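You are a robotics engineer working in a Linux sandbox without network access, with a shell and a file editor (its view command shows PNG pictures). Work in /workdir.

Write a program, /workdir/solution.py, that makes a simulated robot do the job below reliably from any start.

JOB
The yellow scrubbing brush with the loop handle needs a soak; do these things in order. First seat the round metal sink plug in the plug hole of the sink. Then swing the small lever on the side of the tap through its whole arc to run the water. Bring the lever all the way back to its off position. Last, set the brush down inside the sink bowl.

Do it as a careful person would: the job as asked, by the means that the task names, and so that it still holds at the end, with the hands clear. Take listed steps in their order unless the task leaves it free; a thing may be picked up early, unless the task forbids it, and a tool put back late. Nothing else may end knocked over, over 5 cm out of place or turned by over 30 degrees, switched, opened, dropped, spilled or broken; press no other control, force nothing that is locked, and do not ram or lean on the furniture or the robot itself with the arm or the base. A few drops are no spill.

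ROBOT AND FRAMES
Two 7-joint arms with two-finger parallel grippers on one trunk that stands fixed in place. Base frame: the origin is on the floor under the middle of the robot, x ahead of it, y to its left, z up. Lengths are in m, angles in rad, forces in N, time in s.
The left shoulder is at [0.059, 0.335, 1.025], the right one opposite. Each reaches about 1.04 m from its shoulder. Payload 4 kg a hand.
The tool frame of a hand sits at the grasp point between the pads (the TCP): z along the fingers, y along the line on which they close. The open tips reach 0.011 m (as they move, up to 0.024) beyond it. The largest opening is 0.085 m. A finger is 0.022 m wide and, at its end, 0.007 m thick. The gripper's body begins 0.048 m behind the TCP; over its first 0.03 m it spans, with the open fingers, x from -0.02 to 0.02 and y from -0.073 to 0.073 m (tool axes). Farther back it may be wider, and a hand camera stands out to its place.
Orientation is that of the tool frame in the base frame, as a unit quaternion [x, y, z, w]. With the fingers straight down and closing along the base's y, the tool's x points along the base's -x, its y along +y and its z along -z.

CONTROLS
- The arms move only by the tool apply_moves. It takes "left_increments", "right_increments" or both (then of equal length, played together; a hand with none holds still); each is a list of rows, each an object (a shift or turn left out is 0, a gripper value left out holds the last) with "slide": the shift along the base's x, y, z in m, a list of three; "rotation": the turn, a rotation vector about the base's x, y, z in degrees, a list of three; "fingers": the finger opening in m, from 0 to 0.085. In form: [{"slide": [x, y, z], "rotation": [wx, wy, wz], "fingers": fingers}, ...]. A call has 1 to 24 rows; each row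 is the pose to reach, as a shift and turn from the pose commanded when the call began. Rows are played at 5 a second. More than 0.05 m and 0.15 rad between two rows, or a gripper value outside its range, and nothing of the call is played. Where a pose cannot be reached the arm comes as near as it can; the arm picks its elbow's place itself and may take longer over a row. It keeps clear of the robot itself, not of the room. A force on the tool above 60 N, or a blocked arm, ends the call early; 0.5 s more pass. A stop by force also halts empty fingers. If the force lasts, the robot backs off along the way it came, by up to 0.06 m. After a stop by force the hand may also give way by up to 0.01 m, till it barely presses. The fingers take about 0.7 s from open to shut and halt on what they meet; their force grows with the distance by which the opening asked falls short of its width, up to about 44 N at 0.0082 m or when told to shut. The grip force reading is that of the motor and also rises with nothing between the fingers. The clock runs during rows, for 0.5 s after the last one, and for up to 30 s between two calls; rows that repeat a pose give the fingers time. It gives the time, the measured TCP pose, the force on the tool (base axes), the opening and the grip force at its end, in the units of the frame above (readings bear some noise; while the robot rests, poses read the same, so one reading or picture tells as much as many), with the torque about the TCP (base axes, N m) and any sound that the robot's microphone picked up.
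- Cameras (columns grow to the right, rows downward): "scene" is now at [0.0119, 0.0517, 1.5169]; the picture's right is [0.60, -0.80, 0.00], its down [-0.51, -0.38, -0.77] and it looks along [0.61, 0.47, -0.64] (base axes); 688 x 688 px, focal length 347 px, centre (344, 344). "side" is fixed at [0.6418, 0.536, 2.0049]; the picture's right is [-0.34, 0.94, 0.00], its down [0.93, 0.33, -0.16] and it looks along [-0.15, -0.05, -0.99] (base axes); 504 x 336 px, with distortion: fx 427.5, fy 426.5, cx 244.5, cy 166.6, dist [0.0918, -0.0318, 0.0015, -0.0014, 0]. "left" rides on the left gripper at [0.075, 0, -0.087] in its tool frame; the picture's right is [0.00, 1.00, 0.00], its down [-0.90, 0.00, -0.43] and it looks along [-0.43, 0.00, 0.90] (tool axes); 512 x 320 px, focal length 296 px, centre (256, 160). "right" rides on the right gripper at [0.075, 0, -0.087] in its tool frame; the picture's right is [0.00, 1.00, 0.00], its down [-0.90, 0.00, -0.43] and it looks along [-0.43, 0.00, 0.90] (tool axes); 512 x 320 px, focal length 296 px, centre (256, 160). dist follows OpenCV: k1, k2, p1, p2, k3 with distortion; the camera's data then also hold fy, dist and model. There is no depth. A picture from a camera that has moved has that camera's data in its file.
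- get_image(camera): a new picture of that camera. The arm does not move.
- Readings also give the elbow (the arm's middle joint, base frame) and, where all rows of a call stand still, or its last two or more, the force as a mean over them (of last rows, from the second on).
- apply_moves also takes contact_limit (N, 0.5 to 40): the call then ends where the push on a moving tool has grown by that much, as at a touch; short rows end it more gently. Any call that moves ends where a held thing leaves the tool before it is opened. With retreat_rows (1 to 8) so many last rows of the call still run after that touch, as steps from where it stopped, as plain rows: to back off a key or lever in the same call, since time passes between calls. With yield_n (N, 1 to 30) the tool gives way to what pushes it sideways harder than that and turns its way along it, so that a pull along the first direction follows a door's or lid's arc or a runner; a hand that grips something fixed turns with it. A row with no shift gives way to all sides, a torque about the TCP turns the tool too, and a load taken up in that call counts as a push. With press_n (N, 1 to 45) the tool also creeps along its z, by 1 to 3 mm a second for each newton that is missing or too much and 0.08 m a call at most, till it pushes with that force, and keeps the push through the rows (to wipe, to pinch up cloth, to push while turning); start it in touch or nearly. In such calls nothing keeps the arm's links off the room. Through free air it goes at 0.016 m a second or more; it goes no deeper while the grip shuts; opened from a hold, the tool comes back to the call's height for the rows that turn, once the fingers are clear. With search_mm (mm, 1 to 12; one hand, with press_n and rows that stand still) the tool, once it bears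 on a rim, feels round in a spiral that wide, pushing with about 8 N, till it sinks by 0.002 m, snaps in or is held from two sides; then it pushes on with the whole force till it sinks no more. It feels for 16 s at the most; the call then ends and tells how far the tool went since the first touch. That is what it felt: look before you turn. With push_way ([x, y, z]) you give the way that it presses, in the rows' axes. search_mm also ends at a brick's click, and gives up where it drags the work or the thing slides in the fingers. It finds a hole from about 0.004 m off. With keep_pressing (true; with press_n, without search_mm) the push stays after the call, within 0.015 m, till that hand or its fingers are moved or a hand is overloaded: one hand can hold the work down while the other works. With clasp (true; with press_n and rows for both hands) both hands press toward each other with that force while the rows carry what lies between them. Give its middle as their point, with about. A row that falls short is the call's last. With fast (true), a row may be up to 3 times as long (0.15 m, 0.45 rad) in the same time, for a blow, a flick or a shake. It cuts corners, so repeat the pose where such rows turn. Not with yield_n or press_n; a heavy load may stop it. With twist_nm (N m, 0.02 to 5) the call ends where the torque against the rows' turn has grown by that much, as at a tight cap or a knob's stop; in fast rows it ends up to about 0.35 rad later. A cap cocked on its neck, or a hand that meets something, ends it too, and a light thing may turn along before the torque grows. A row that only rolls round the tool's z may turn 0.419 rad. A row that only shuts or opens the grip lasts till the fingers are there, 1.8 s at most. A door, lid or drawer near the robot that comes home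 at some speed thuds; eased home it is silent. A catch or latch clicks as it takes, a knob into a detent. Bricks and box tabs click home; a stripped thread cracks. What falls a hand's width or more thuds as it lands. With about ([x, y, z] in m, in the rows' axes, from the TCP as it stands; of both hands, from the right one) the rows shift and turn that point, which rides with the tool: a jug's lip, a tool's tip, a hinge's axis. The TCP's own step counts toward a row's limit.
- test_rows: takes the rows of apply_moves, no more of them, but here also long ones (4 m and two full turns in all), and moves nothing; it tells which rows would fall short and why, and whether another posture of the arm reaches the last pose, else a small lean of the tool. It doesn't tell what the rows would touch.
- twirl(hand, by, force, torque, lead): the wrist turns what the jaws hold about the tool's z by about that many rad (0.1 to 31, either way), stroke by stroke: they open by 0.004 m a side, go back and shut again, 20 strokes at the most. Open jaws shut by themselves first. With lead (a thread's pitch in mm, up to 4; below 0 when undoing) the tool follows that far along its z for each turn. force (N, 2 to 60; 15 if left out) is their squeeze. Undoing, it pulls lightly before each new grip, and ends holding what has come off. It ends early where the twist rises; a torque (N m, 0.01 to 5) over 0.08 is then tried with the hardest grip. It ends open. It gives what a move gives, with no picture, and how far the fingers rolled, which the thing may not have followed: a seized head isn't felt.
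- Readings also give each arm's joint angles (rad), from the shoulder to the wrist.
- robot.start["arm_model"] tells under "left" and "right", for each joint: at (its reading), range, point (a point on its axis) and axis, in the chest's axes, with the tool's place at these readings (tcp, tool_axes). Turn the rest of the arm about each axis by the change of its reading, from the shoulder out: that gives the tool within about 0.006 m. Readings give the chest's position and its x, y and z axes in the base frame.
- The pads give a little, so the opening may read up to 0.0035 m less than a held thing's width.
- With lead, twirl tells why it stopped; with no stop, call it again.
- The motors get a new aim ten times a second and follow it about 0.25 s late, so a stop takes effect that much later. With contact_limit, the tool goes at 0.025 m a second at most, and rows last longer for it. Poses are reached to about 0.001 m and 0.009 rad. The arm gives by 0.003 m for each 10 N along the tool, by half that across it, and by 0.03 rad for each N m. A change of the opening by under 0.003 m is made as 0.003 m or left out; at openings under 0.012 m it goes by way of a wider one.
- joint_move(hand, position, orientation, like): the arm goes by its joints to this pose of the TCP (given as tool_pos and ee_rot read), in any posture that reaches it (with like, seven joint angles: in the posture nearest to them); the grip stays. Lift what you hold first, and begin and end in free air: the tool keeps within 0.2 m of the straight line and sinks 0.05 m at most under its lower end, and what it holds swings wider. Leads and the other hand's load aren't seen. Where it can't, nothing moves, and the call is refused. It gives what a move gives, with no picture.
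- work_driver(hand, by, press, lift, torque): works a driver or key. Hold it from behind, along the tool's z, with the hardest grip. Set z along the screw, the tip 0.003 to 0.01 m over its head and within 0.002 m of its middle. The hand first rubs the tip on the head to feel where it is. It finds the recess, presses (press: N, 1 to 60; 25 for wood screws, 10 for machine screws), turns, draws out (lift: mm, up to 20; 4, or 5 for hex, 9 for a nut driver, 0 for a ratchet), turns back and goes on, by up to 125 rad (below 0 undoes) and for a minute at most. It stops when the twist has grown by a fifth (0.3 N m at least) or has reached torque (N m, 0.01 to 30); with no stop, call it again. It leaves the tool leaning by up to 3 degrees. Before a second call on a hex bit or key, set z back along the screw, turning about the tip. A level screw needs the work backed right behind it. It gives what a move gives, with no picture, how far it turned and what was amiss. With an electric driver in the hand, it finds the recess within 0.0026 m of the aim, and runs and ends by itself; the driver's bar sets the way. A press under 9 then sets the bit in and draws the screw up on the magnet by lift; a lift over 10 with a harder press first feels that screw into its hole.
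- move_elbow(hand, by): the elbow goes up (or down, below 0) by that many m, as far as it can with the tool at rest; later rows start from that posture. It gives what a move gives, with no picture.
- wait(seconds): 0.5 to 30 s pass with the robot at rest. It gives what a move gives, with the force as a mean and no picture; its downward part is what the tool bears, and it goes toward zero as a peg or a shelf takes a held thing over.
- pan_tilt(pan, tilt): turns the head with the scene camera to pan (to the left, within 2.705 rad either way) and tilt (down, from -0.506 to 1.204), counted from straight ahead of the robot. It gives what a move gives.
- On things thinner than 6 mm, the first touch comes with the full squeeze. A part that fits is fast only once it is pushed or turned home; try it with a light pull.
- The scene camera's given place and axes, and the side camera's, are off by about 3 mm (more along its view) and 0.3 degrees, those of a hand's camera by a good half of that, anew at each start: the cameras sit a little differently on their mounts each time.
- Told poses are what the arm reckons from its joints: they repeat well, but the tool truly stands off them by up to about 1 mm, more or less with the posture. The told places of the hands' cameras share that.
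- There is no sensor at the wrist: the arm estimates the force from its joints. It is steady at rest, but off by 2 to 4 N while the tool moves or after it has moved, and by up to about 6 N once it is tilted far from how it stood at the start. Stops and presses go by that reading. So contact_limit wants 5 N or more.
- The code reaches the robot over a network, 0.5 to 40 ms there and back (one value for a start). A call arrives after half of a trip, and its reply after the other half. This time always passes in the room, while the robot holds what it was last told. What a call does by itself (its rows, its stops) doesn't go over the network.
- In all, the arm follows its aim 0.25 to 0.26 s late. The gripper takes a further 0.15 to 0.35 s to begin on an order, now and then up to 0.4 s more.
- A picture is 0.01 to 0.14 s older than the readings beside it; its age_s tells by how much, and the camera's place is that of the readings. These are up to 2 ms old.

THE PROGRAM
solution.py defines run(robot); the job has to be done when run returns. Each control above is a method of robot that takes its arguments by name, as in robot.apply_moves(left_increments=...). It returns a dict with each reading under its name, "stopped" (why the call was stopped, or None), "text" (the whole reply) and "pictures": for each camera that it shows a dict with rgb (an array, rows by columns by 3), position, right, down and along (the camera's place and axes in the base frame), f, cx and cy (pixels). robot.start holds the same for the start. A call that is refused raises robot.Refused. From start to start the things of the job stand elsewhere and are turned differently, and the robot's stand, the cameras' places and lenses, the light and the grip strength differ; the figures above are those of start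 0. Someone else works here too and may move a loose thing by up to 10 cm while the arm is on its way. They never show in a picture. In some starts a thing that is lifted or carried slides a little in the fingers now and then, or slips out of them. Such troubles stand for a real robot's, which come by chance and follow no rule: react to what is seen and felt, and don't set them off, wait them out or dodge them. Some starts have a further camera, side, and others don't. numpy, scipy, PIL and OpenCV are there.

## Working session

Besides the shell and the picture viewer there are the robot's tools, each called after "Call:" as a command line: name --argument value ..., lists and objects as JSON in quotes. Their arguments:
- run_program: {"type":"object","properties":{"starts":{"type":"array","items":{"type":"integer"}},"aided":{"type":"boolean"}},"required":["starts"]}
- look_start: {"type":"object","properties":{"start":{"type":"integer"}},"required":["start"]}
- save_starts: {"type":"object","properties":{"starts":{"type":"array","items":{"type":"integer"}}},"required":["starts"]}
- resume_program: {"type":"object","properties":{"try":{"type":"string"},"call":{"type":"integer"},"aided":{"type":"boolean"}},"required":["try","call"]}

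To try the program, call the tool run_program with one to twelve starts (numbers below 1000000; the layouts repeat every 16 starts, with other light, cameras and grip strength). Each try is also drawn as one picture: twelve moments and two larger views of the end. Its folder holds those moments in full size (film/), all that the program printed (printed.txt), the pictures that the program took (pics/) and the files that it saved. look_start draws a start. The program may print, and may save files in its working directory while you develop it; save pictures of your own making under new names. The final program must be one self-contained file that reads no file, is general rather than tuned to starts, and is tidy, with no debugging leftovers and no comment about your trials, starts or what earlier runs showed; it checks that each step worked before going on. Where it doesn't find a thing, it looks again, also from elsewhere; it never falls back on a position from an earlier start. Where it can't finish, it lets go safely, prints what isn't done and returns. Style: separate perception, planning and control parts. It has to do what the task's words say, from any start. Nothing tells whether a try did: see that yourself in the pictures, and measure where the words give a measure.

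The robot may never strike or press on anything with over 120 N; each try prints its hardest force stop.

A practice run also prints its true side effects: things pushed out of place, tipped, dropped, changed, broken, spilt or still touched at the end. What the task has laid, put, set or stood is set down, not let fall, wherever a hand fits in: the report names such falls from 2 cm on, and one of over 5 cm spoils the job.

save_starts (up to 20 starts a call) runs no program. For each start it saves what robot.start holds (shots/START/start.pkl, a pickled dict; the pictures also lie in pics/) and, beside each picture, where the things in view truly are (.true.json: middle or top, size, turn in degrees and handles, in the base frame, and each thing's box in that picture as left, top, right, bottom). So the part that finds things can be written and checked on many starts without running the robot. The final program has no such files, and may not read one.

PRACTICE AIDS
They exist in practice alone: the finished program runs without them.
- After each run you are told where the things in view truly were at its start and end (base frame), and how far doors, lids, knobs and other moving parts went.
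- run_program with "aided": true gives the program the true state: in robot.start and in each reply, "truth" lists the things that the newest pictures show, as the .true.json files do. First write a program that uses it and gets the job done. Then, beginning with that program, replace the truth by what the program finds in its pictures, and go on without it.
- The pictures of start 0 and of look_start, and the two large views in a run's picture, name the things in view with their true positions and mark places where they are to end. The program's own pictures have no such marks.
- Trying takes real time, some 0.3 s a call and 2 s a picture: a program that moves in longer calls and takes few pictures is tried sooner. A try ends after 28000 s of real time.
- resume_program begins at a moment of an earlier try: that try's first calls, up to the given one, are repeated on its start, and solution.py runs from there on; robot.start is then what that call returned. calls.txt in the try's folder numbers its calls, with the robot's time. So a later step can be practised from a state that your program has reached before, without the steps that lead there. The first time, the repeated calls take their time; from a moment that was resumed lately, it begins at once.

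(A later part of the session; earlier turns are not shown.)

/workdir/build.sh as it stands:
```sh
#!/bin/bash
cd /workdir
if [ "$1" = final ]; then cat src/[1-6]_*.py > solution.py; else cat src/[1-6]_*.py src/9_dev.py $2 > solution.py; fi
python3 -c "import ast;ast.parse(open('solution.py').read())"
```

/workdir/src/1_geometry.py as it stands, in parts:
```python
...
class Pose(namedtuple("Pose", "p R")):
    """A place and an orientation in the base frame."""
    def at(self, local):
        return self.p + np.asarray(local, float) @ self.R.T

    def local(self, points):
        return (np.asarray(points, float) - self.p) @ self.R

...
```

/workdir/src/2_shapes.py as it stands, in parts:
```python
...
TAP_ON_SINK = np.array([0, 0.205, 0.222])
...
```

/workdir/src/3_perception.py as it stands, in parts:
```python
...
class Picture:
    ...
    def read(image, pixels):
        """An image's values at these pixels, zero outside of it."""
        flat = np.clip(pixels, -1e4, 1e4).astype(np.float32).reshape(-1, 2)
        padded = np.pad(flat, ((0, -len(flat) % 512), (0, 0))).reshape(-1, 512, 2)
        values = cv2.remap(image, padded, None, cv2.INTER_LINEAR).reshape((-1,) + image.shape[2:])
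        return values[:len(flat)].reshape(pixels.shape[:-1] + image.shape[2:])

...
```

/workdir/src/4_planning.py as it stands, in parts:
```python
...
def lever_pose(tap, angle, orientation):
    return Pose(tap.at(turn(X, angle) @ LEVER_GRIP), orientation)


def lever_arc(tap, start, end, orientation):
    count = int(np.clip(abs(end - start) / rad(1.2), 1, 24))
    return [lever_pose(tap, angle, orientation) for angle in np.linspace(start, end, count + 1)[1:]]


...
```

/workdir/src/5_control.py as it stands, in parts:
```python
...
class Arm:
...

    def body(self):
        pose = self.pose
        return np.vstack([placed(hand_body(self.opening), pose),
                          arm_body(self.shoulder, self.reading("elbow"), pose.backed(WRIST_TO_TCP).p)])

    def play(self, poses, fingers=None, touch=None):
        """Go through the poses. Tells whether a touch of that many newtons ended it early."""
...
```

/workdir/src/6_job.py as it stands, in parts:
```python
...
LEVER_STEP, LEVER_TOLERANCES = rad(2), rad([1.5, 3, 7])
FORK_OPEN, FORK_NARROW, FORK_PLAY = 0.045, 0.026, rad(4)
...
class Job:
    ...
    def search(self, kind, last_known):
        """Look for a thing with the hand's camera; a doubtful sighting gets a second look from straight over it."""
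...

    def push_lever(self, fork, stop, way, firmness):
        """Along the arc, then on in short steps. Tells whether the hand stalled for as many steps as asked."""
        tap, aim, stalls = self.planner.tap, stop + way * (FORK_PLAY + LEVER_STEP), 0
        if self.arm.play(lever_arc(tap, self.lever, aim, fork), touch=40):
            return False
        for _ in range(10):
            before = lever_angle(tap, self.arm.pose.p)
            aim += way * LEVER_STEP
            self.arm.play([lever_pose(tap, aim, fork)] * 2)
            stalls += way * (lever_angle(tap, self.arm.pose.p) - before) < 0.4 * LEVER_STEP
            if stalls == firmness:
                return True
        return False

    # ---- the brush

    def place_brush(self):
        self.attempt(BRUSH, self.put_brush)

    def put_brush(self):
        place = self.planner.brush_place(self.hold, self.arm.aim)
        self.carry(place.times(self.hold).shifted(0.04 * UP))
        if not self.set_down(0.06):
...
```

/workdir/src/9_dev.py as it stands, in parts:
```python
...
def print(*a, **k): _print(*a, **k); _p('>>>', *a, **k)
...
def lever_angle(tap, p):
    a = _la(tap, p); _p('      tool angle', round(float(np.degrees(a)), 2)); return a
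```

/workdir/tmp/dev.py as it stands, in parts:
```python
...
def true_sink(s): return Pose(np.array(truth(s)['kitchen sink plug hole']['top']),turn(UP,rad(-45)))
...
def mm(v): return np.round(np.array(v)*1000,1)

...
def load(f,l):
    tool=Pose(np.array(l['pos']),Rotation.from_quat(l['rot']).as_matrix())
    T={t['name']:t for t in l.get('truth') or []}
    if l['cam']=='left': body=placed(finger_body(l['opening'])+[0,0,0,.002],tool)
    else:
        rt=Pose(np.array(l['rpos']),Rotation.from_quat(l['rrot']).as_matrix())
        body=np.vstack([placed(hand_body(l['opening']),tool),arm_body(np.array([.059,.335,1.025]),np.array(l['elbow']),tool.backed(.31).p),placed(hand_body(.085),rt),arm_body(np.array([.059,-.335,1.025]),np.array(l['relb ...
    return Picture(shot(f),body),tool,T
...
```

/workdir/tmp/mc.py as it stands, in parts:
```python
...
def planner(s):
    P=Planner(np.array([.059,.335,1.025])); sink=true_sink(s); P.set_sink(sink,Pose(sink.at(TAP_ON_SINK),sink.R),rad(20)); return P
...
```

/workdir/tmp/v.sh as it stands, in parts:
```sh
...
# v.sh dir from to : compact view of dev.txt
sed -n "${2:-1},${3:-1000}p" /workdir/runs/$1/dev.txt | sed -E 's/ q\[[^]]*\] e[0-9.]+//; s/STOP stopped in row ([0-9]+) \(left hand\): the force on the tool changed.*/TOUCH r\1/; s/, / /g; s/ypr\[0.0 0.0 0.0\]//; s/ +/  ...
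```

```bash
cd /workdir && for s in 113 115 116 114; do echo "== $s"; grep -E "push_lever|tool angle|find_lever|find_tap|>>>|find_plugs|track_plug|refine" runs/016_start$s/dev.txt | sed -E 's/.*push_lever[^ ]* \[[^]]*\] (F\[[^]]*\]) (op[0-9.]+).*/\1 \2/; s/ +tool angle/ @/; s/find_plugs others \[[^]]*\]//; s/ypr\[[^]]*\]//; s/ yaw .*//; s/\([0-9.]+s\)//; s/= (find_plugs|track_plug|refine_sink|find_tap) \[[^]]*\]/\1/; s/, / /g' | grep -v "find_lever.*true -\?0.0 *$" | tr '\n' ' ' | sed -E 's/ +/ /g; s/>>>/\n>>>/g' | uniq; echo; done
```

```text
== 113
 refine_sink m=0.86 ERR [-0.1 -1.8 -1.5] find_plugs m=0.37 ERR [-731.2 851.3 -1.0] find_plugs m=0.36 ERR [-0.6 3.1 -1.0] find_plugs m=0.61 ERR [1.0 -0.2 -1.0] find_plugs m=0.62 ERR [1.3 -1.1 -1.0] find_plugs m=0.63 ERR [1.2 -1.3 -1.0] track_plug m=0.71 ERR [1.2 -1.3 -1.4] track_plug m=0.73 ERR [1.7 -0.7 -0.8] 
>>> The plug is pressed in 1.6 mm off centre and holds under a light pull. find_tap m=0.63 F[4.4 4.9 9.1] op0.0275 @ 39.86 F[4.3 4.3 8.7] op0.0275 @ 41.94 @ 41.94 F[5.6 5.0 9.3] op0.0279 @ 42.85 @ 42.85 F[7.5 6.8 11.6] op0.0279 @ 43.05 @ 43.05 = find_lever 41.0 m=0.51 true 40.0 
>>> The lever is against its stop at 41 degrees. F[-10.4 -2.2 2.6] op0.0275 @ -3.25 F[-10.5 -3.3 3.8] op0.0275 @ -5.42 @ -5.42 F[-12.1 -5.3 2.7] op0.0275 @ -6.43 @ -6.43 F[-16.1 -7.7 3.8] op0.0284 @ -7.51 @ -7.51 F[-16.4 -4.3 2.7] op0.0297 @ -9.53 @ -9.53 F[-17.6 -2.5 2.2] op0.0304 @ -11.26 @ -11.26 F[-18.2 0.0 1.1] op0.0308 @ -13.62 @ -13.62 F[-17.7 2.6 0.4] op0.0312 @ -16.11 @ -16.11 F[-19.1 4.4 1.1] op0.0317 @ -18.08 @ -18.08 F[-23.1 -0.1 2.0] op0.0319 @ -18.38 @ -18.38 
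>>> The lever is against its stop at 0 degrees. 
>>> The brush rests in the bowl. 
>>> The job is done. 

== 115
 refine_sink m=0.89 ERR [-3.7 1.5 -1.0] find_plugs m=0.60 ERR [1.4 -4.8 -0.5] find_plugs m=0.69 ERR [0.4 3.3 -0.5] find_plugs m=0.71 ERR [0.6 3.3 -0.5] track_plug m=0.74 ERR [-3.4 2.3 -1.6] track_plug m=0.65 ERR [-2.0 2.4 -0.4] 
>>> The plug is pressed in 0.4 mm off centre and holds under a light pull. find_tap m=0.63 F[7.9 1.5 9.4] op0.0276 @ 40.38 F[6.0 1.7 11.2] op0.0276 @ 41.6 @ 41.6 F[7.5 2.5 10.6] op0.0276 @ 43.61 @ 43.61 F[8.9 5.4 12.4] op0.0283 @ 44.39 @ 44.39 = find_lever 40.2 m=0.55 true 40.0 
>>> The lever is against its stop at 40 degrees. F[-9.3 -4.9 3.5] op0.0273 @ -2.88 F[-9.2 -4.7 2.4] op0.0273 @ -4.73 @ -4.73 F[-10.8 -6.3 3.6] op0.0281 @ -6.27 @ -6.27 F[-14.1 -6.1 4.8] op0.0289 @ -7.83 @ -7.83 F[-16.0 -4.6 3.9] op0.0304 @ -9.63 @ -9.63 F[-14.8 -2.6 2.5] op0.0312 @ -11.35 @ -11.35 F[-16.9 -1.6 1.5] op0.032 @ -13.55 @ -13.55 F[-17.6 2.5 1.4] op0.0325 @ -15.8 @ -15.8 F[-17.1 -1.3 5.9] op0.0328 @ -16.97 @ -16.97 F[-20.1 -5.1 7.7] op0.0333 @ -17.11 @ -17.11 
>>> The lever is against its stop at 0 degrees. 
>>> The brush rests in the bowl. 
>>> The job is done. 

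== 116
 refine_sink m=0.86 ERR [1.3 -2.8 -1.5] find_plugs m=0.56 ERR [-2.2 -0.6 -1.0] find_plugs m=0.73 ERR [2.2 -2.4 -1.0] find_plugs m=0.75 ERR [2.7 -2.2 -1.0] track_plug m=0.76 ERR [2.0 -0.4 -1.9] track_plug m=0.72 ERR [2.4 -0.3 -1.3] 
>>> The plug is pressed in 1.7 mm off centre and holds under a light pull. find_tap m=0.61 F[10.1 0.1 15.4] op0.0273 @ 40.18 F[12.3 1.9 14.9] op0.0275 @ 41.61 @ 41.61 F[14.1 3.9 16.6] op0.0281 @ 41.8 @ 41.8 = find_lever 41.0 m=0.57 true 40.0 
>>> The lever is against its stop at 41 degrees. F[-5.4 -7.7 7.3] op0.0273 @ -2.6 F[-4.4 -7.2 8.2] op0.0273 @ -5.13 @ -5.13 F[-5.2 -7.6 8.0] op0.0273 @ -6.76 @ -6.76 F[-9.2 -8.4 6.8] op0.0284 @ -8.14 @ -8.14 F[-10.3 -5.4 6.3] op0.0293 @ -10.57 @ -10.57 F[-10.7 -4.5 5.8] op0.0296 @ -12.11 @ -12.11 F[-8.9 -1.8 5.5] op0.0296 @ -15.25 @ -15.25 F[-12.6 -5.4 7.1] op0.0299 @ -15.39 @ -15.39 
>>> The lever is against its stop at 1 degrees. 
>>> The brush rests in the bowl. 
>>> The job is done. 

== 114
 refine_sink m=0.88 ERR [-1.4 -3.7 1.1] find_plugs m=0.54 ERR [-14.7 -8.8 1.6] find_plugs m=0.70 ERR [-0.9 -1.6 1.6] find_plugs m=0.71 ERR [-0.5 -1.6 1.6] track_plug m=0.66 ERR [-1.2 -2.2 1.5] track_plug m=0.69 ERR [-0.5 -1.7 1.5] 
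>>> The plug is pressed in 0.4 mm off centre and holds under a light pull. find_tap m=0.62 F[6.2 1.8 4.8] op0.0275 @ 40.29 F[6.0 0.8 4.4] op0.0275 @ 42.53 @ 42.53 F[5.8 0.7 4.5] op0.0281 @ 44.46 @ 44.46 F[8.3 2.8 6.0] op0.0284 @ 45.66 @ 45.66 F[10.0 3.3 8.0] op0.0287 @ 46.32 @ 46.32 = find_lever 40.2 m=0.45 true 40.0 
>>> The lever is against its stop at 40 degrees. F[-9.0 -3.5 -1.4] op0.0275 @ -3.4 F[-10.3 -2.6 -0.5] op0.0275 @ -5.64 @ -5.64 F[-11.2 -3.8 0.7] op0.0281 @ -6.9 @ -6.9 F[-14.7 -7.6 1.1] op0.0287 @ -7.74 @ -7.74 F[-18.1 -9.8 0.8] op0.0293 @ -8.9 @ -8.9 F[-20.3 -8.9 -1.4] op0.0299 @ -10.26 @ -10.26 F[-20.4 -4.4 -1.4] op0.0307 @ -12.84 @ -12.84 F[-20.8 -1.9 -1.4] op0.0316 @ -15.06 @ -15.06 F[-20.1 2.0 -1.7] op0.0319 @ -17.97 @ -17.97 F[-20.4 2.6 -2.3] op0.0325 @ -20.26 @ -20.26 F[-19.9 2.1 -0.2] op0.0331 @ -21.0 @ -21.0 
>>> The lever is against its stop at 0 degrees. 
>>> The brush rests in the bowl. 
>>> The job is done. 
```

```bash
cd /workdir && cat > tmp/t27.py <<'EOF'
exec(open('/workdir/tmp/dev.py').read())
import re
for d in sys.argv[1:]:
    L=json.load(open(d+'/log.json')); l=[x for x in L if 'bring_lever' in x['who']][0]
    R=Rotation.from_quat(l['rot']).as_matrix(); s=int(d.split('start')[1]); sink=true_sink(s); tap=Pose(sink.at(TAP_ON_SINK),sink.R)
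    print(d,'tool axes in tap frame y',(R[:,1]@tap.R).round(2),'z',(R[:,2]@tap.R).round(2)); prev=None
    for line in open(d+'/dev.txt'):
        m=re.search(r'push_lever\S* (\[.*?\]) F(\[.*?\]) op([\d.]+)',line)
        if not m:
            if 'release' in line: prev=None
            continue
        p,F=np.array(eval(m[1])),np.array(eval(m[2])); op=float(m[3])
        if prev is None: print('  start',mm(tap.local(p)),'F tool',(F@R).round(1))
        else: print('    d tool',mm((p-prev[0])@R),'F tool',(F@R).round(1),'dop',mm(op-prev[1]),'at',mm(tap.local(p)))
        prev=(p,op)
EOF
python3 tmp/t27.py runs/016_start113 runs/016_start115 runs/016_start116 runs/016_start114
```

```text
runs/016_start113 tool axes in tap frame y [0.47 0.83 0.3 ] z [-0.72  0.56 -0.41]
  start [ 67.  -53.8  63.5] F tool [7.8 8.  0.2]
    d tool [-1.7 -2.5 -0.5] F tool [ 7.3  7.7 -0.2] dop 0.0 at [ 67.1 -56.2  61.5]
    d tool [-0.7 -1.2  0.1] F tool [7.6 9.2 0.1] dop 0.4 at [ 66.9 -57.1  60.5]
    d tool [-0.1 -0.3  0. ] F tool [ 9.5 12.1  0.5] dop 0.0 at [ 66.8 -57.3  60.3]
  start [57.6  5.2 83. ] F tool [ 5.4 -9.3 -1.8]
    d tool [-0.3  2.3  2.2] F tool [ 6.1 -9.3 -3.3] dop 0.0 at [57.3  8.4 82.5]
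    d tool [-0.2  0.7  1.5] F tool [  5.1 -11.7  -4.5] dop 0.0 at [56.6  9.8 81.9]
    d tool [-0.1  0.4  2. ] F tool [  6.7 -15.6  -6.6] dop 0.9 at [55.4 11.3 81.1]
    d tool [ 0.3 -0.   4.8] F tool [  7.  -15.3  -3.1] dop 1.3 at [51.7 14.  79.4]
    d tool [0.4 0.6 3.4] F tool [  7.7 -16.1  -1.1] dop 0.7 at [49.4 16.3 78.5]
    d tool [0.2 1.6 3.5] F tool [  7.8 -16.4   1.7] dop 0.4 at [47.5 19.6 77.7]
    d tool [0.3 2.1 3.3] F tool [  7.9 -15.5   4.3] dop 0.4 at [46.  23.1 77.2]
    d tool [-0.   1.6  2.5] F tool [  9.7 -16.1   5.8] dop 0.5 at [44.9 25.9 76.6]
    d tool [-0.2  0.4  0.2] F tool [ 10.4 -20.6   1.8] dop 0.2 at [45.  26.3 76.5]
runs/016_start115 tool axes in tap frame y [0.47 0.83 0.3 ] z [-0.72  0.56 -0.41]
  start [ 66.  -52.5  63. ] F tool [ 5.6 10.5 -3.4]
    d tool [-0.9 -1.5 -0.3] F tool [ 8.   9.3 -3.7] dop 0.0 at [ 66.  -53.9  61.9]
    d tool [-1.7 -2.4 -0.6] F tool [ 7.2 10.7 -2.9] dop 0.0 at [ 66.1 -56.2  60. ]
    d tool [-0.9 -0.8  0.5] F tool [ 9.2 13.3 -1.2] dop 0.7 at [ 65.8 -56.6  58.8]
  start [55.2  6.1 82.6] F tool [ 4.8 -8.7 -4.8]
    d tool [-0.   1.9  2. ] F tool [ 3.9 -8.9 -4.2] dop 0.0 at [54.7  8.8 82.3]
    d tool [-0.2  1.3  1.9] F tool [  5.  -10.4  -5.9] dop 0.8 at [54.  11.  81.7]
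    d tool [0.1 0.4 3.3] F tool [  7.4 -13.1  -5.9] dop 0.8 at [51.8 13.1 80.6]
    d tool [0.4 0.7 3.4] F tool [  7.8 -14.7  -3.9] dop 1.5 at [49.4 15.5 79.8]
    d tool [0.3 0.7 3.1] F tool [  6.8 -13.5  -1.7] dop 0.8 at [47.4 17.9 79. ]
    d tool [0.2 1.5 3.3] F tool [  7.1 -15.5  -0.1] dop 0.8 at [45.6 20.9 78.3]
    d tool [0.2 1.8 3.1] F tool [  8.7 -15.1   3.7] dop 0.5 at [44.1 24.1 77.8]
    d tool [-0.3  1.1  1.2] F tool [ 11.1 -14.3  -1.6] dop 0.3 at [43.9 25.7 77.4]
    d tool [-0.   0.2  0.1] F tool [ 12.4 -17.4  -5.5] dop 0.5 at [44.  25.9 77.4]
runs/016_start116 tool axes in tap frame y [0.48 0.83 0.3 ] z [-0.72  0.56 -0.41]
  start [ 64.7 -52.2  59.9] F tool [ 9.6 13.9 -7.3]
    d tool [-0.8 -2.  -0.4] F tool [ 8.9 16.3 -5.7] dop 0.2 at [ 64.4 -54.   58.8]
    d tool [-0.1 -0.3  0. ] F tool [10.4 18.9 -4.8] dop 0.6 at [ 64.3 -54.2  58.6]
  start [54.8  5.9 78.6] F tool [ 5.7 -4.7 -9.3]
    d tool [0.  2.8 2.4] F tool [ 6.3 -3.4 -9.4] dop 0.0 at [54.4  9.6 78.5]
    d tool [-0.3  1.6  1.8] F tool [ 6.2 -4.3 -9.6] dop 0.0 at [54.  11.9 78. ]
    d tool [-0.   0.2  3. ] F tool [ 6.4 -8.5 -9.4] dop 1.1 at [51.9 13.8 76.8]
    d tool [0.1 0.8 4.6] F tool [ 7.4 -8.9 -6.3] dop 0.9 at [48.9 17.  75.3]
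    d tool [0.5 1.  2.4] F tool [ 7.5 -9.2 -5.2] dop 0.3 at [47.4 19.2 75.1]
    d tool [0.1 2.8 3.8] F tool [ 7.4 -7.  -2.9] dop 0.0 at [46.  23.7 74.5]
    d tool [-0.   0.2  0.1] F tool [  9.  -10.8  -6.4] dop 0.3 at [46.  23.9 74.5]
runs/016_start114 tool axes in tap frame y [0.47 0.83 0.3 ] z [-0.72  0.56 -0.41]
  start [ 71.  -56.2  65. ] F tool [ 2.4  7.6 -1. ]
    d tool [-2.3 -2.3 -0.9] F tool [ 1.8  7.  -1.8] dop 0.0 at [ 71.8 -58.6  62.7]
    d tool [-2.2 -1.8 -0.4] F tool [ 1.9  6.9 -1.9] dop 0.6 at [ 72.3 -60.3  60.4]
    d tool [-1.6 -1.  -0.1] F tool [ 3.  10.2 -0.9] dop 0.3 at [ 72.8 -61.1  58.8]
    d tool [-1.1 -0.4 -0.3] F tool [ 4.2 12.4 -1.4] dop 0.3 at [ 73.3 -61.5  57.9]
  start [60.4  2.9 85.4] F tool [ 1.  -9.6 -1.6]
    d tool [-0.3  2.2  2.5] F tool [  2.6 -10.3  -1. ] dop 0.0 at [59.8  6.1 84.8]
    d tool [-0.2  1.5  1.1] F tool [  3.5 -11.   -2.5] dop 0.6 at [59.8  8.  84.6]
    d tool [0.  0.6 1.3] F tool [  3.9 -15.1  -5.7] dop 0.6 at [59.2  9.2 84.3]
    d tool [-0.2  0.3  2.3] F tool [  4.2 -18.9  -7.2] dop 0.6 at [57.8 10.7 83.3]
    d tool [ 0.1 -0.6  3.9] F tool [  3.4 -21.3  -5.2] dop 0.6 at [54.7 12.4 81.6]
    d tool [0.8 0.6 5.3] F tool [  5.  -20.3  -1.1] dop 0.8 at [50.8 15.9 80.3]
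    d tool [0.4 1.2 3.6] F tool [  6.  -20.    1.2] dop 0.9 at [48.6 18.9 79.5]
    d tool [0.1 2.2 4. ] F tool [  6.8 -18.5   4.8] dop 0.3 at [46.7 23.  78.6]
    d tool [-0.2  2.2  2.6] F tool [  6.6 -18.8   5.6] dop 0.6 at [46.  26.2 78. ]
    d tool [0.2 0.7 0.9] F tool [  8.  -17.8   4.2] dop 0.6 at [45.5 27.4 78. ]
```

```bash
cd /workdir && python3 - <<'EOF'
s=open('/workdir/src/6_job.py').read()
a=s.index('    def push_lever'); b=s.index('    # ---- the brush')
s=s[:a]+'''    def push_lever(self, fork, stop, way, firmness):
        """Along the arc, then on in short steps. Tells whether the pads fell behind their aim, as at a stop."""
        tap = self.planner.tap
        first, *steps = stop + way * (FORK_PLAY + LEVER_STEP * np.arange(1, 12))
        if self.arm.play(lever_arc(tap, self.lever, first, fork), touch=40):
            return False
        sliding_lag = self.arm.lag(fork[:, 1])
        for angle in steps:
            self.arm.play([lever_pose(tap, angle, fork)] * 2)
            if self.arm.lag(fork[:, 1]) > sliding_lag + 0.002 * firmness:
                return True
            if way * (lever_angle(tap, self.arm.pose.p) - stop) > 3 * FORK_PLAY:
                break
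        return False

'''+s[b:]
open('/workdir/src/6_job.py','w').write(s)
s=open('/workdir/src/5_control.py').read()
s=s.replace('''    def body(self):
        pose = self.pose
''','''    def lag(self, direction):
        """How far the tool is held back from its aim, along a direction."""
        return abs((self.aim.p - self.pose.p) @ direction)

    def body(self):
        pose = self.pose
''')
open('/workdir/src/5_control.py','w').write(s)
EOF
./build.sh && awk 'length>120{print FILENAME": "FNR": "length}' src/[1-6]*.py
```

```text
(no output)
```

Call:
run_program --starts '[115,116,119,9]' --aided true

```text
start 115: the program ran to its end; ended at 172 s after 116 calls; force stops 0; side effects: none; picture: runs/017_start115/film.png
truly, at the start (base frame, m): plug middle [0.501, 0.477, 0.923], turned -120.0 degrees; kitchen sink plug hole top [0.363, 0.801, 0.74], turned -45.0 degrees; tap lever middle [0.55, 0.904, 0.982], turned to -0.0 degrees (shut 0.0, open 40.0); scrubbing brush middle [0.54, 0.242, 0.952], turned -21.0 degrees; sink bowl inside top [0.342, 0.78, 0.74], turned -45.0 degrees; sponge middle [0.653, 0.354, 0.926]
truly, at the end (base frame, m): plug middle [0.363, 0.803, 0.754], turned -83.0 degrees; kitchen sink plug hole top [0.363, 0.801, 0.74], turned -45.0 degrees; tap lever middle [0.55, 0.904, 0.982], turned to -0.0 degrees (shut 0.0, open 40.0); scrubbing brush middle [0.239, 0.839, 0.782], turned 60.0 degrees; sink bowl inside top [0.342, 0.78, 0.74], turned -45.0 degrees; pump valve middle [0.329, -0.637, 0.99], turned to -0.0 degrees (shut 0.0, open 90.0)
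truly, parts that move: tap lever turns from 0 (shut) to 40 (open) degrees: -0 at the start, -0 to 40 on the way, -0 at the end; tap spout turns from 0 (shut) to 60 (open) degrees: 20 at the start, 20 to 20 on the way, 20 at the end; top drawer slides from 0 (shut) to 475 (open) mm: 0 at the start, 0 to 0 on the way, 0 at the end; right kitchen window bolt slides from 0 (shut) to 26 (open) mm: -0 at the start, -0 to -0 on the way, -0 at the end; left kitchen window bolt slides from 0 (shut) to 26 (open) mm: -0 at the start, -0 to -0 on the way, -0 at the end; second drawer slides from 0 (shut) to 475 (open) mm: 0 at the start, 0 to 0 on the way, 0 at the end; pump valve turns from 0 (shut) to 90 (open) degrees: -0 at the start, -0 to -0 on the way, -0 at the end
The plug is pressed in 1.9 mm off centre and holds under a light pull.
The lever is against its stop at 40 degrees.
The lever is against its stop at 0 degrees.
Trying the brush again; over the worktop, it slipped out of the fingers.
The brush rests in the bowl.
The job is done.

start 116: the program ran to its end; ended at 138 s after 93 calls; force stops 0; side effects: none; picture: runs/017_start116/film.png
truly, at the start (base frame, m): plug middle [0.601, 0.385, 0.923], turned -14.0 degrees; kitchen sink plug hole top [0.398, 0.766, 0.74], turned -45.0 degrees; tap lever middle [0.585, 0.869, 0.982], turned to -0.0 degrees (shut 0.0, open 40.0); scrubbing brush middle [0.464, 0.294, 0.952], turned -66.0 degrees; sink bowl inside top [0.377, 0.745, 0.74], turned -45.0 degrees; sponge middle [0.681, 0.31, 0.926]
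truly, at the end (base frame, m): plug middle [0.399, 0.766, 0.754], turned 21.0 degrees; kitchen sink plug hole top [0.398, 0.766, 0.74], turned -45.0 degrees; tap lever middle [0.585, 0.869, 0.982], turned to 0.0 degrees (shut 0.0, open 40.0); scrubbing brush middle [0.386, 0.643, 0.782], turned -30.0 degrees; sink bowl inside top [0.377, 0.745, 0.74], turned -45.0 degrees; pump valve middle [0.364, -0.673, 0.99], turned to -0.0 degrees (shut 0.0, open 90.0); tap spout middle [0.51, 0.84, 1.182], turned to 20.0 degrees (shut 0.0, open 60.0)
truly, parts that move: tap lever turns from 0 (shut) to 40 (open) degrees: -0 at the start, -0 to 40 on the way, 0 at the end; tap spout turns from 0 (shut) to 60 (open) degrees: 20 at the start, 20 to 20 on the way, 20 at the end; top drawer slides from 0 (shut) to 475 (open) mm: 0 at the start, 0 to 0 on the way, 0 at the end; second drawer slides from 0 (shut) to 475 (open) mm: 0 at the start, 0 to 0 on the way, 0 at the end; right kitchen window bolt slides from 0 (shut) to 26 (open) mm: -0 at the start, -0 to -0 on the way, -0 at the end; left kitchen window bolt slides from 0 (shut) to 26 (open) mm: -0 at the start, -0 to -0 on the way, -0 at the end; right sink cupboard door turns from 0 (shut) to 94 (open) degrees: 0 at the start, 0 to 0 on the way, 0 at the end; pump valve turns from 0 (shut) to 90 (open) degrees: -0 at the start, -0 to -0 on the way, -0 at the end
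The plug is pressed in 1.9 mm off centre and holds under a light pull.
The lever is against its stop at 41 degrees.
The lever is against its stop at 0 degrees.
The brush rests in the bowl.
The job is done.

start 119: the program ran to its end; ended at 164 s after 105 calls; force stops 0; side effects: none; picture: runs/017_start119/film.png
truly, at the start (base frame, m): plug middle [0.515, 0.375, 0.923], turned 21.0 degrees; kitchen sink plug hole top [0.398, 0.766, 0.74], turned -45.0 degrees; tap lever middle [0.585, 0.869, 0.982], turned to -0.0 degrees (shut 0.0, open 40.0); scrubbing brush middle [0.618, 0.161, 0.952], turned 139.0 degrees; sink bowl inside top [0.377, 0.745, 0.74], turned -45.0 degrees; sponge middle [0.63, 0.315, 0.926]
truly, at the end (base frame, m): plug middle [0.397, 0.766, 0.754], turned 61.0 degrees; kitchen sink plug hole top [0.398, 0.766, 0.74], turned -45.0 degrees; tap lever middle [0.585, 0.869, 0.982], turned to -0.0 degrees (shut 0.0, open 40.0); scrubbing brush middle [0.297, 0.824, 0.782], turned -136.0 degrees; sink bowl inside top [0.377, 0.745, 0.74], turned -45.0 degrees; pump valve middle [0.364, -0.673, 0.99], turned to -0.0 degrees (shut 0.0, open 90.0); tap spout middle [0.51, 0.84, 1.182], turned to 20.0 degrees (shut 0.0, open 60.0)
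truly, parts that move: tap lever turns from 0 (shut) to 40 (open) degrees: -0 at the start, -0 to 40 on the way, -0 at the end; tap spout turns from 0 (shut) to 60 (open) degrees: 20 at the start, 20 to 20 on the way, 20 at the end; top drawer slides from 0 (shut) to 475 (open) mm: 0 at the start, 0 to 0 on the way, 0 at the end; right kitchen window bolt slides from 0 (shut) to 26 (open) mm: -0 at the start, -0 to -0 on the way, -0 at the end; left kitchen window bolt slides from 0 (shut) to 26 (open) mm: -0 at the start, -0 to -0 on the way, -0 at the end; second drawer slides from 0 (shut) to 475 (open) mm: 0 at the start, 0 to 0 on the way, 0 at the end; pump valve turns from 0 (shut) to 90 (open) degrees: -0 at the start, -0 to -0 on the way, -0 at the end
The plug is pressed in 1.8 mm off centre and holds under a light pull.
The lever is against its stop at 40 degrees.
The lever is against its stop at 0 degrees.
The brush rests in the bowl.
The job is done.

start 9: the program ran to its end; ended at 142 s after 96 calls; force stops 0; side effects: none; picture: runs/017_start9/film.png
truly, at the start (base frame, m): plug middle [0.55, 0.379, 0.923], turned -8.0 degrees; kitchen sink plug hole top [0.398, 0.766, 0.74], turned -45.0 degrees; tap lever middle [0.585, 0.869, 0.982], turned to -0.0 degrees (shut 0.0, open 40.0); scrubbing brush middle [0.562, 0.189, 0.952], turned 135.0 degrees; sink bowl inside top [0.377, 0.745, 0.74], turned -45.0 degrees; sponge middle [0.637, 0.267, 0.926]
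truly, at the end (base frame, m): plug middle [0.398, 0.766, 0.754], turned 34.0 degrees; kitchen sink plug hole top [0.398, 0.766, 0.74], turned -45.0 degrees; tap lever middle [0.585, 0.869, 0.982], turned to -0.0 degrees (shut 0.0, open 40.0); scrubbing brush middle [0.383, 0.641, 0.782], turned 150.0 degrees; sink bowl inside top [0.377, 0.745, 0.74], turned -45.0 degrees; pump valve middle [0.364, -0.673, 0.99], turned to -0.0 degrees (shut 0.0, open 90.0); tap spout middle [0.51, 0.84, 1.182], turned to 20.0 degrees (shut 0.0, open 60.0)
truly, parts that move: tap lever turns from 0 (shut) to 40 (open) degrees: -0 at the start, -0 to 40 on the way, -0 at the end; tap spout turns from 0 (shut) to 60 (open) degrees: 20 at the start, 20 to 20 on the way, 20 at the end; top drawer slides from 0 (shut) to 475 (open) mm: 0 at the start, 0 to 0 on the way, 0 at the end; right kitchen window bolt slides from 0 (shut) to 26 (open) mm: -0 at the start, -0 to -0 on the way, -0 at the end; left kitchen window bolt slides from 0 (shut) to 26 (open) mm: -0 at the start, -0 to -0 on the way, -0 at the end; pump valve turns from 0 (shut) to 90 (open) degrees: -0 at the start, -0 to -0 on the way, -0 at the end
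The plug is pressed in 1.5 mm off centre and holds under a light pull.
The lever is against its stop at 41 degrees.
The lever is against its stop at 2 degrees.
The brush rests in the bowl.
The job is done.
```

```bash
cd /workdir && ls runs | tail -12 && python3 tmp/t27.py runs/017_start115 runs/017_start116 runs/017_start119 runs/017_start9 2>&1 | tail -80
```

```text
014_start118
014_start119
015_start113
015_start115
016_start113
016_start114
016_start115
016_start116
017_start115
017_start116
017_start119
017_start9
runs/017_start115 tool axes in tap frame y [0.47 0.83 0.3 ] z [-0.72  0.56 -0.41]
  start [ 65.5 -52.1  63.2] F tool [ 7.  11.7 -3.7]
    d tool [-2.1 -2.6  0.1] F tool [ 6.6 12.7 -2.7] dop 0.0 at [ 65.3 -54.2  60.6]
    d tool [-0.8 -1.7 -0.5] F tool [ 9.9 11.9 -3.3] dop 0.0 at [ 65.3 -55.9  59.6]
    d tool [-0.1 -0.4  0.2] F tool [11.7 17.2 -0.5] dop 0.7 at [ 65.1 -56.1  59.3]
    d tool [-0.3 -0.6  0.1] F tool [12.7 18.7 -0.3] dop 0.6 at [ 64.9 -56.5  58.8]
  start [54.4  6.1 82.2] F tool [ 5.4 -9.1 -2.8]
    d tool [-0.   1.9  1.7] F tool [ 6.5 -7.8 -4.3] dop 0.0 at [54.2  8.7 82.1]
    d tool [-0.2  1.8  1.2] F tool [  6.2 -10.1  -4.8] dop 0.5 at [54.2 10.9 82. ]
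    d tool [0.1 0.3 3.1] F tool [  6.4 -12.2  -6.5] dop 0.8 at [52.1 12.9 80.9]
runs/017_start116 tool axes in tap frame y [0.47 0.83 0.3 ] z [-0.72  0.56 -0.41]
  start [ 65.  -52.6  59.8] F tool [ 8.4 14.6 -8.7]
    d tool [-1.2 -1.5 -0.4] F tool [ 9.8 14.5 -8.6] dop 0.0 at [ 65.1 -54.   58.5]
    d tool [-0.1 -0.3  0.1] F tool [11.2 18.5 -6.3] dop 0.2 at [ 64.9 -54.2  58.3]
  start [54.8  6.9 78.5] F tool [ 6.3 -3.9 -9.2]
    d tool [-0.   2.2  1.6] F tool [ 6.9 -4.7 -9.6] dop 0.0 at [54.7  9.6 78.5]
    d tool [-0.2  1.3  1.5] F tool [  6.3  -5.9 -11.1] dop 0.0 at [54.3 11.5 78.1]
    d tool [0.1 0.2 2.9] F tool [ 6.1 -9.3 -9.9] dop 1.1 at [52.3 13.3 77.1]
runs/017_start119 tool axes in tap frame y [0.48 0.82 0.3 ] z [-0.72  0.57 -0.41]
  start [ 68.3 -57.1  65.9] F tool [ 9.7  9.6 -3.3]
    d tool [-1.5 -2.7 -0.8] F tool [ 8.9  9.5 -1.6] dop 0.0 at [ 68.4 -59.7  64.1]
    d tool [-0.6 -0.3 -0. ] F tool [11.3 10.2 -1.8] dop 0.2 at [ 68.6 -59.9  63.5]
    d tool [-0.1 -0.5  0.1] F tool [13.8 13.7  0.2] dop 0.5 at [ 68.4 -60.3  63.2]
  start [59.   1.9 86.6] F tool [ 7.2 -9.2 -2.4]
    d tool [-0.5  2.1  2.4] F tool [ 7.7 -6.3 -3.4] dop 0.0 at [58.5  5.  85.9]
    d tool [0.1 3.  1.9] F tool [ 8.4 -9.4 -4.3] dop 0.0 at [58.5  8.5 86.1]
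    d tool [-0.1  0.8  0.8] F tool [  7.9 -11.8  -5.9] dop 0.7 at [58.4  9.7 85.9]
    d tool [-0.3  0.1  1.9] F tool [  9.5 -14.9  -6.5] dop 0.5 at [57.2 10.9 84.9]
runs/017_start9 tool axes in tap frame y [0.47 0.83 0.3 ] z [-0.72  0.56 -0.41]
  start [ 64.6 -53.8  63.8] F tool [ 6.5  9.8 -1.6]
    d tool [-1.2 -2.3 -0.8] F tool [ 6.1  9.2 -3.4] dop 0.0 at [ 64.7 -56.2  62.4]
    d tool [-0.2 -0.6  0. ] F tool [ 8.7 11.3  0. ] dop 0.6 at [ 64.5 -56.6  62. ]
    d tool [ 0.  -0.2  0.4] F tool [11.1 14.4  0.3] dop 0.3 at [ 64.1 -56.6  61.8]
  start [54.3  5.4 82.7] F tool [ 5.4 -6.1 -3.2]
    d tool [0.4 2.2 1.5] F tool [ 5.5 -8.8 -2.3] dop 0.0 at [54.1  8.1 83.1]
    d tool [0.1 2.3 1.4] F tool [ 7.1 -8.  -3.4] dop 0.0 at [54.1 10.7 83.3]
    d tool [-0.4  1.3  1.9] F tool [ 6.6 -9.1 -4.1] dop 0.3 at [53.5 12.9 82.6]
    d tool [0.  0.4 3.8] F tool [  5.7 -12.7  -2.5] dop 1.2 at [51.  15.3 81.2]
```

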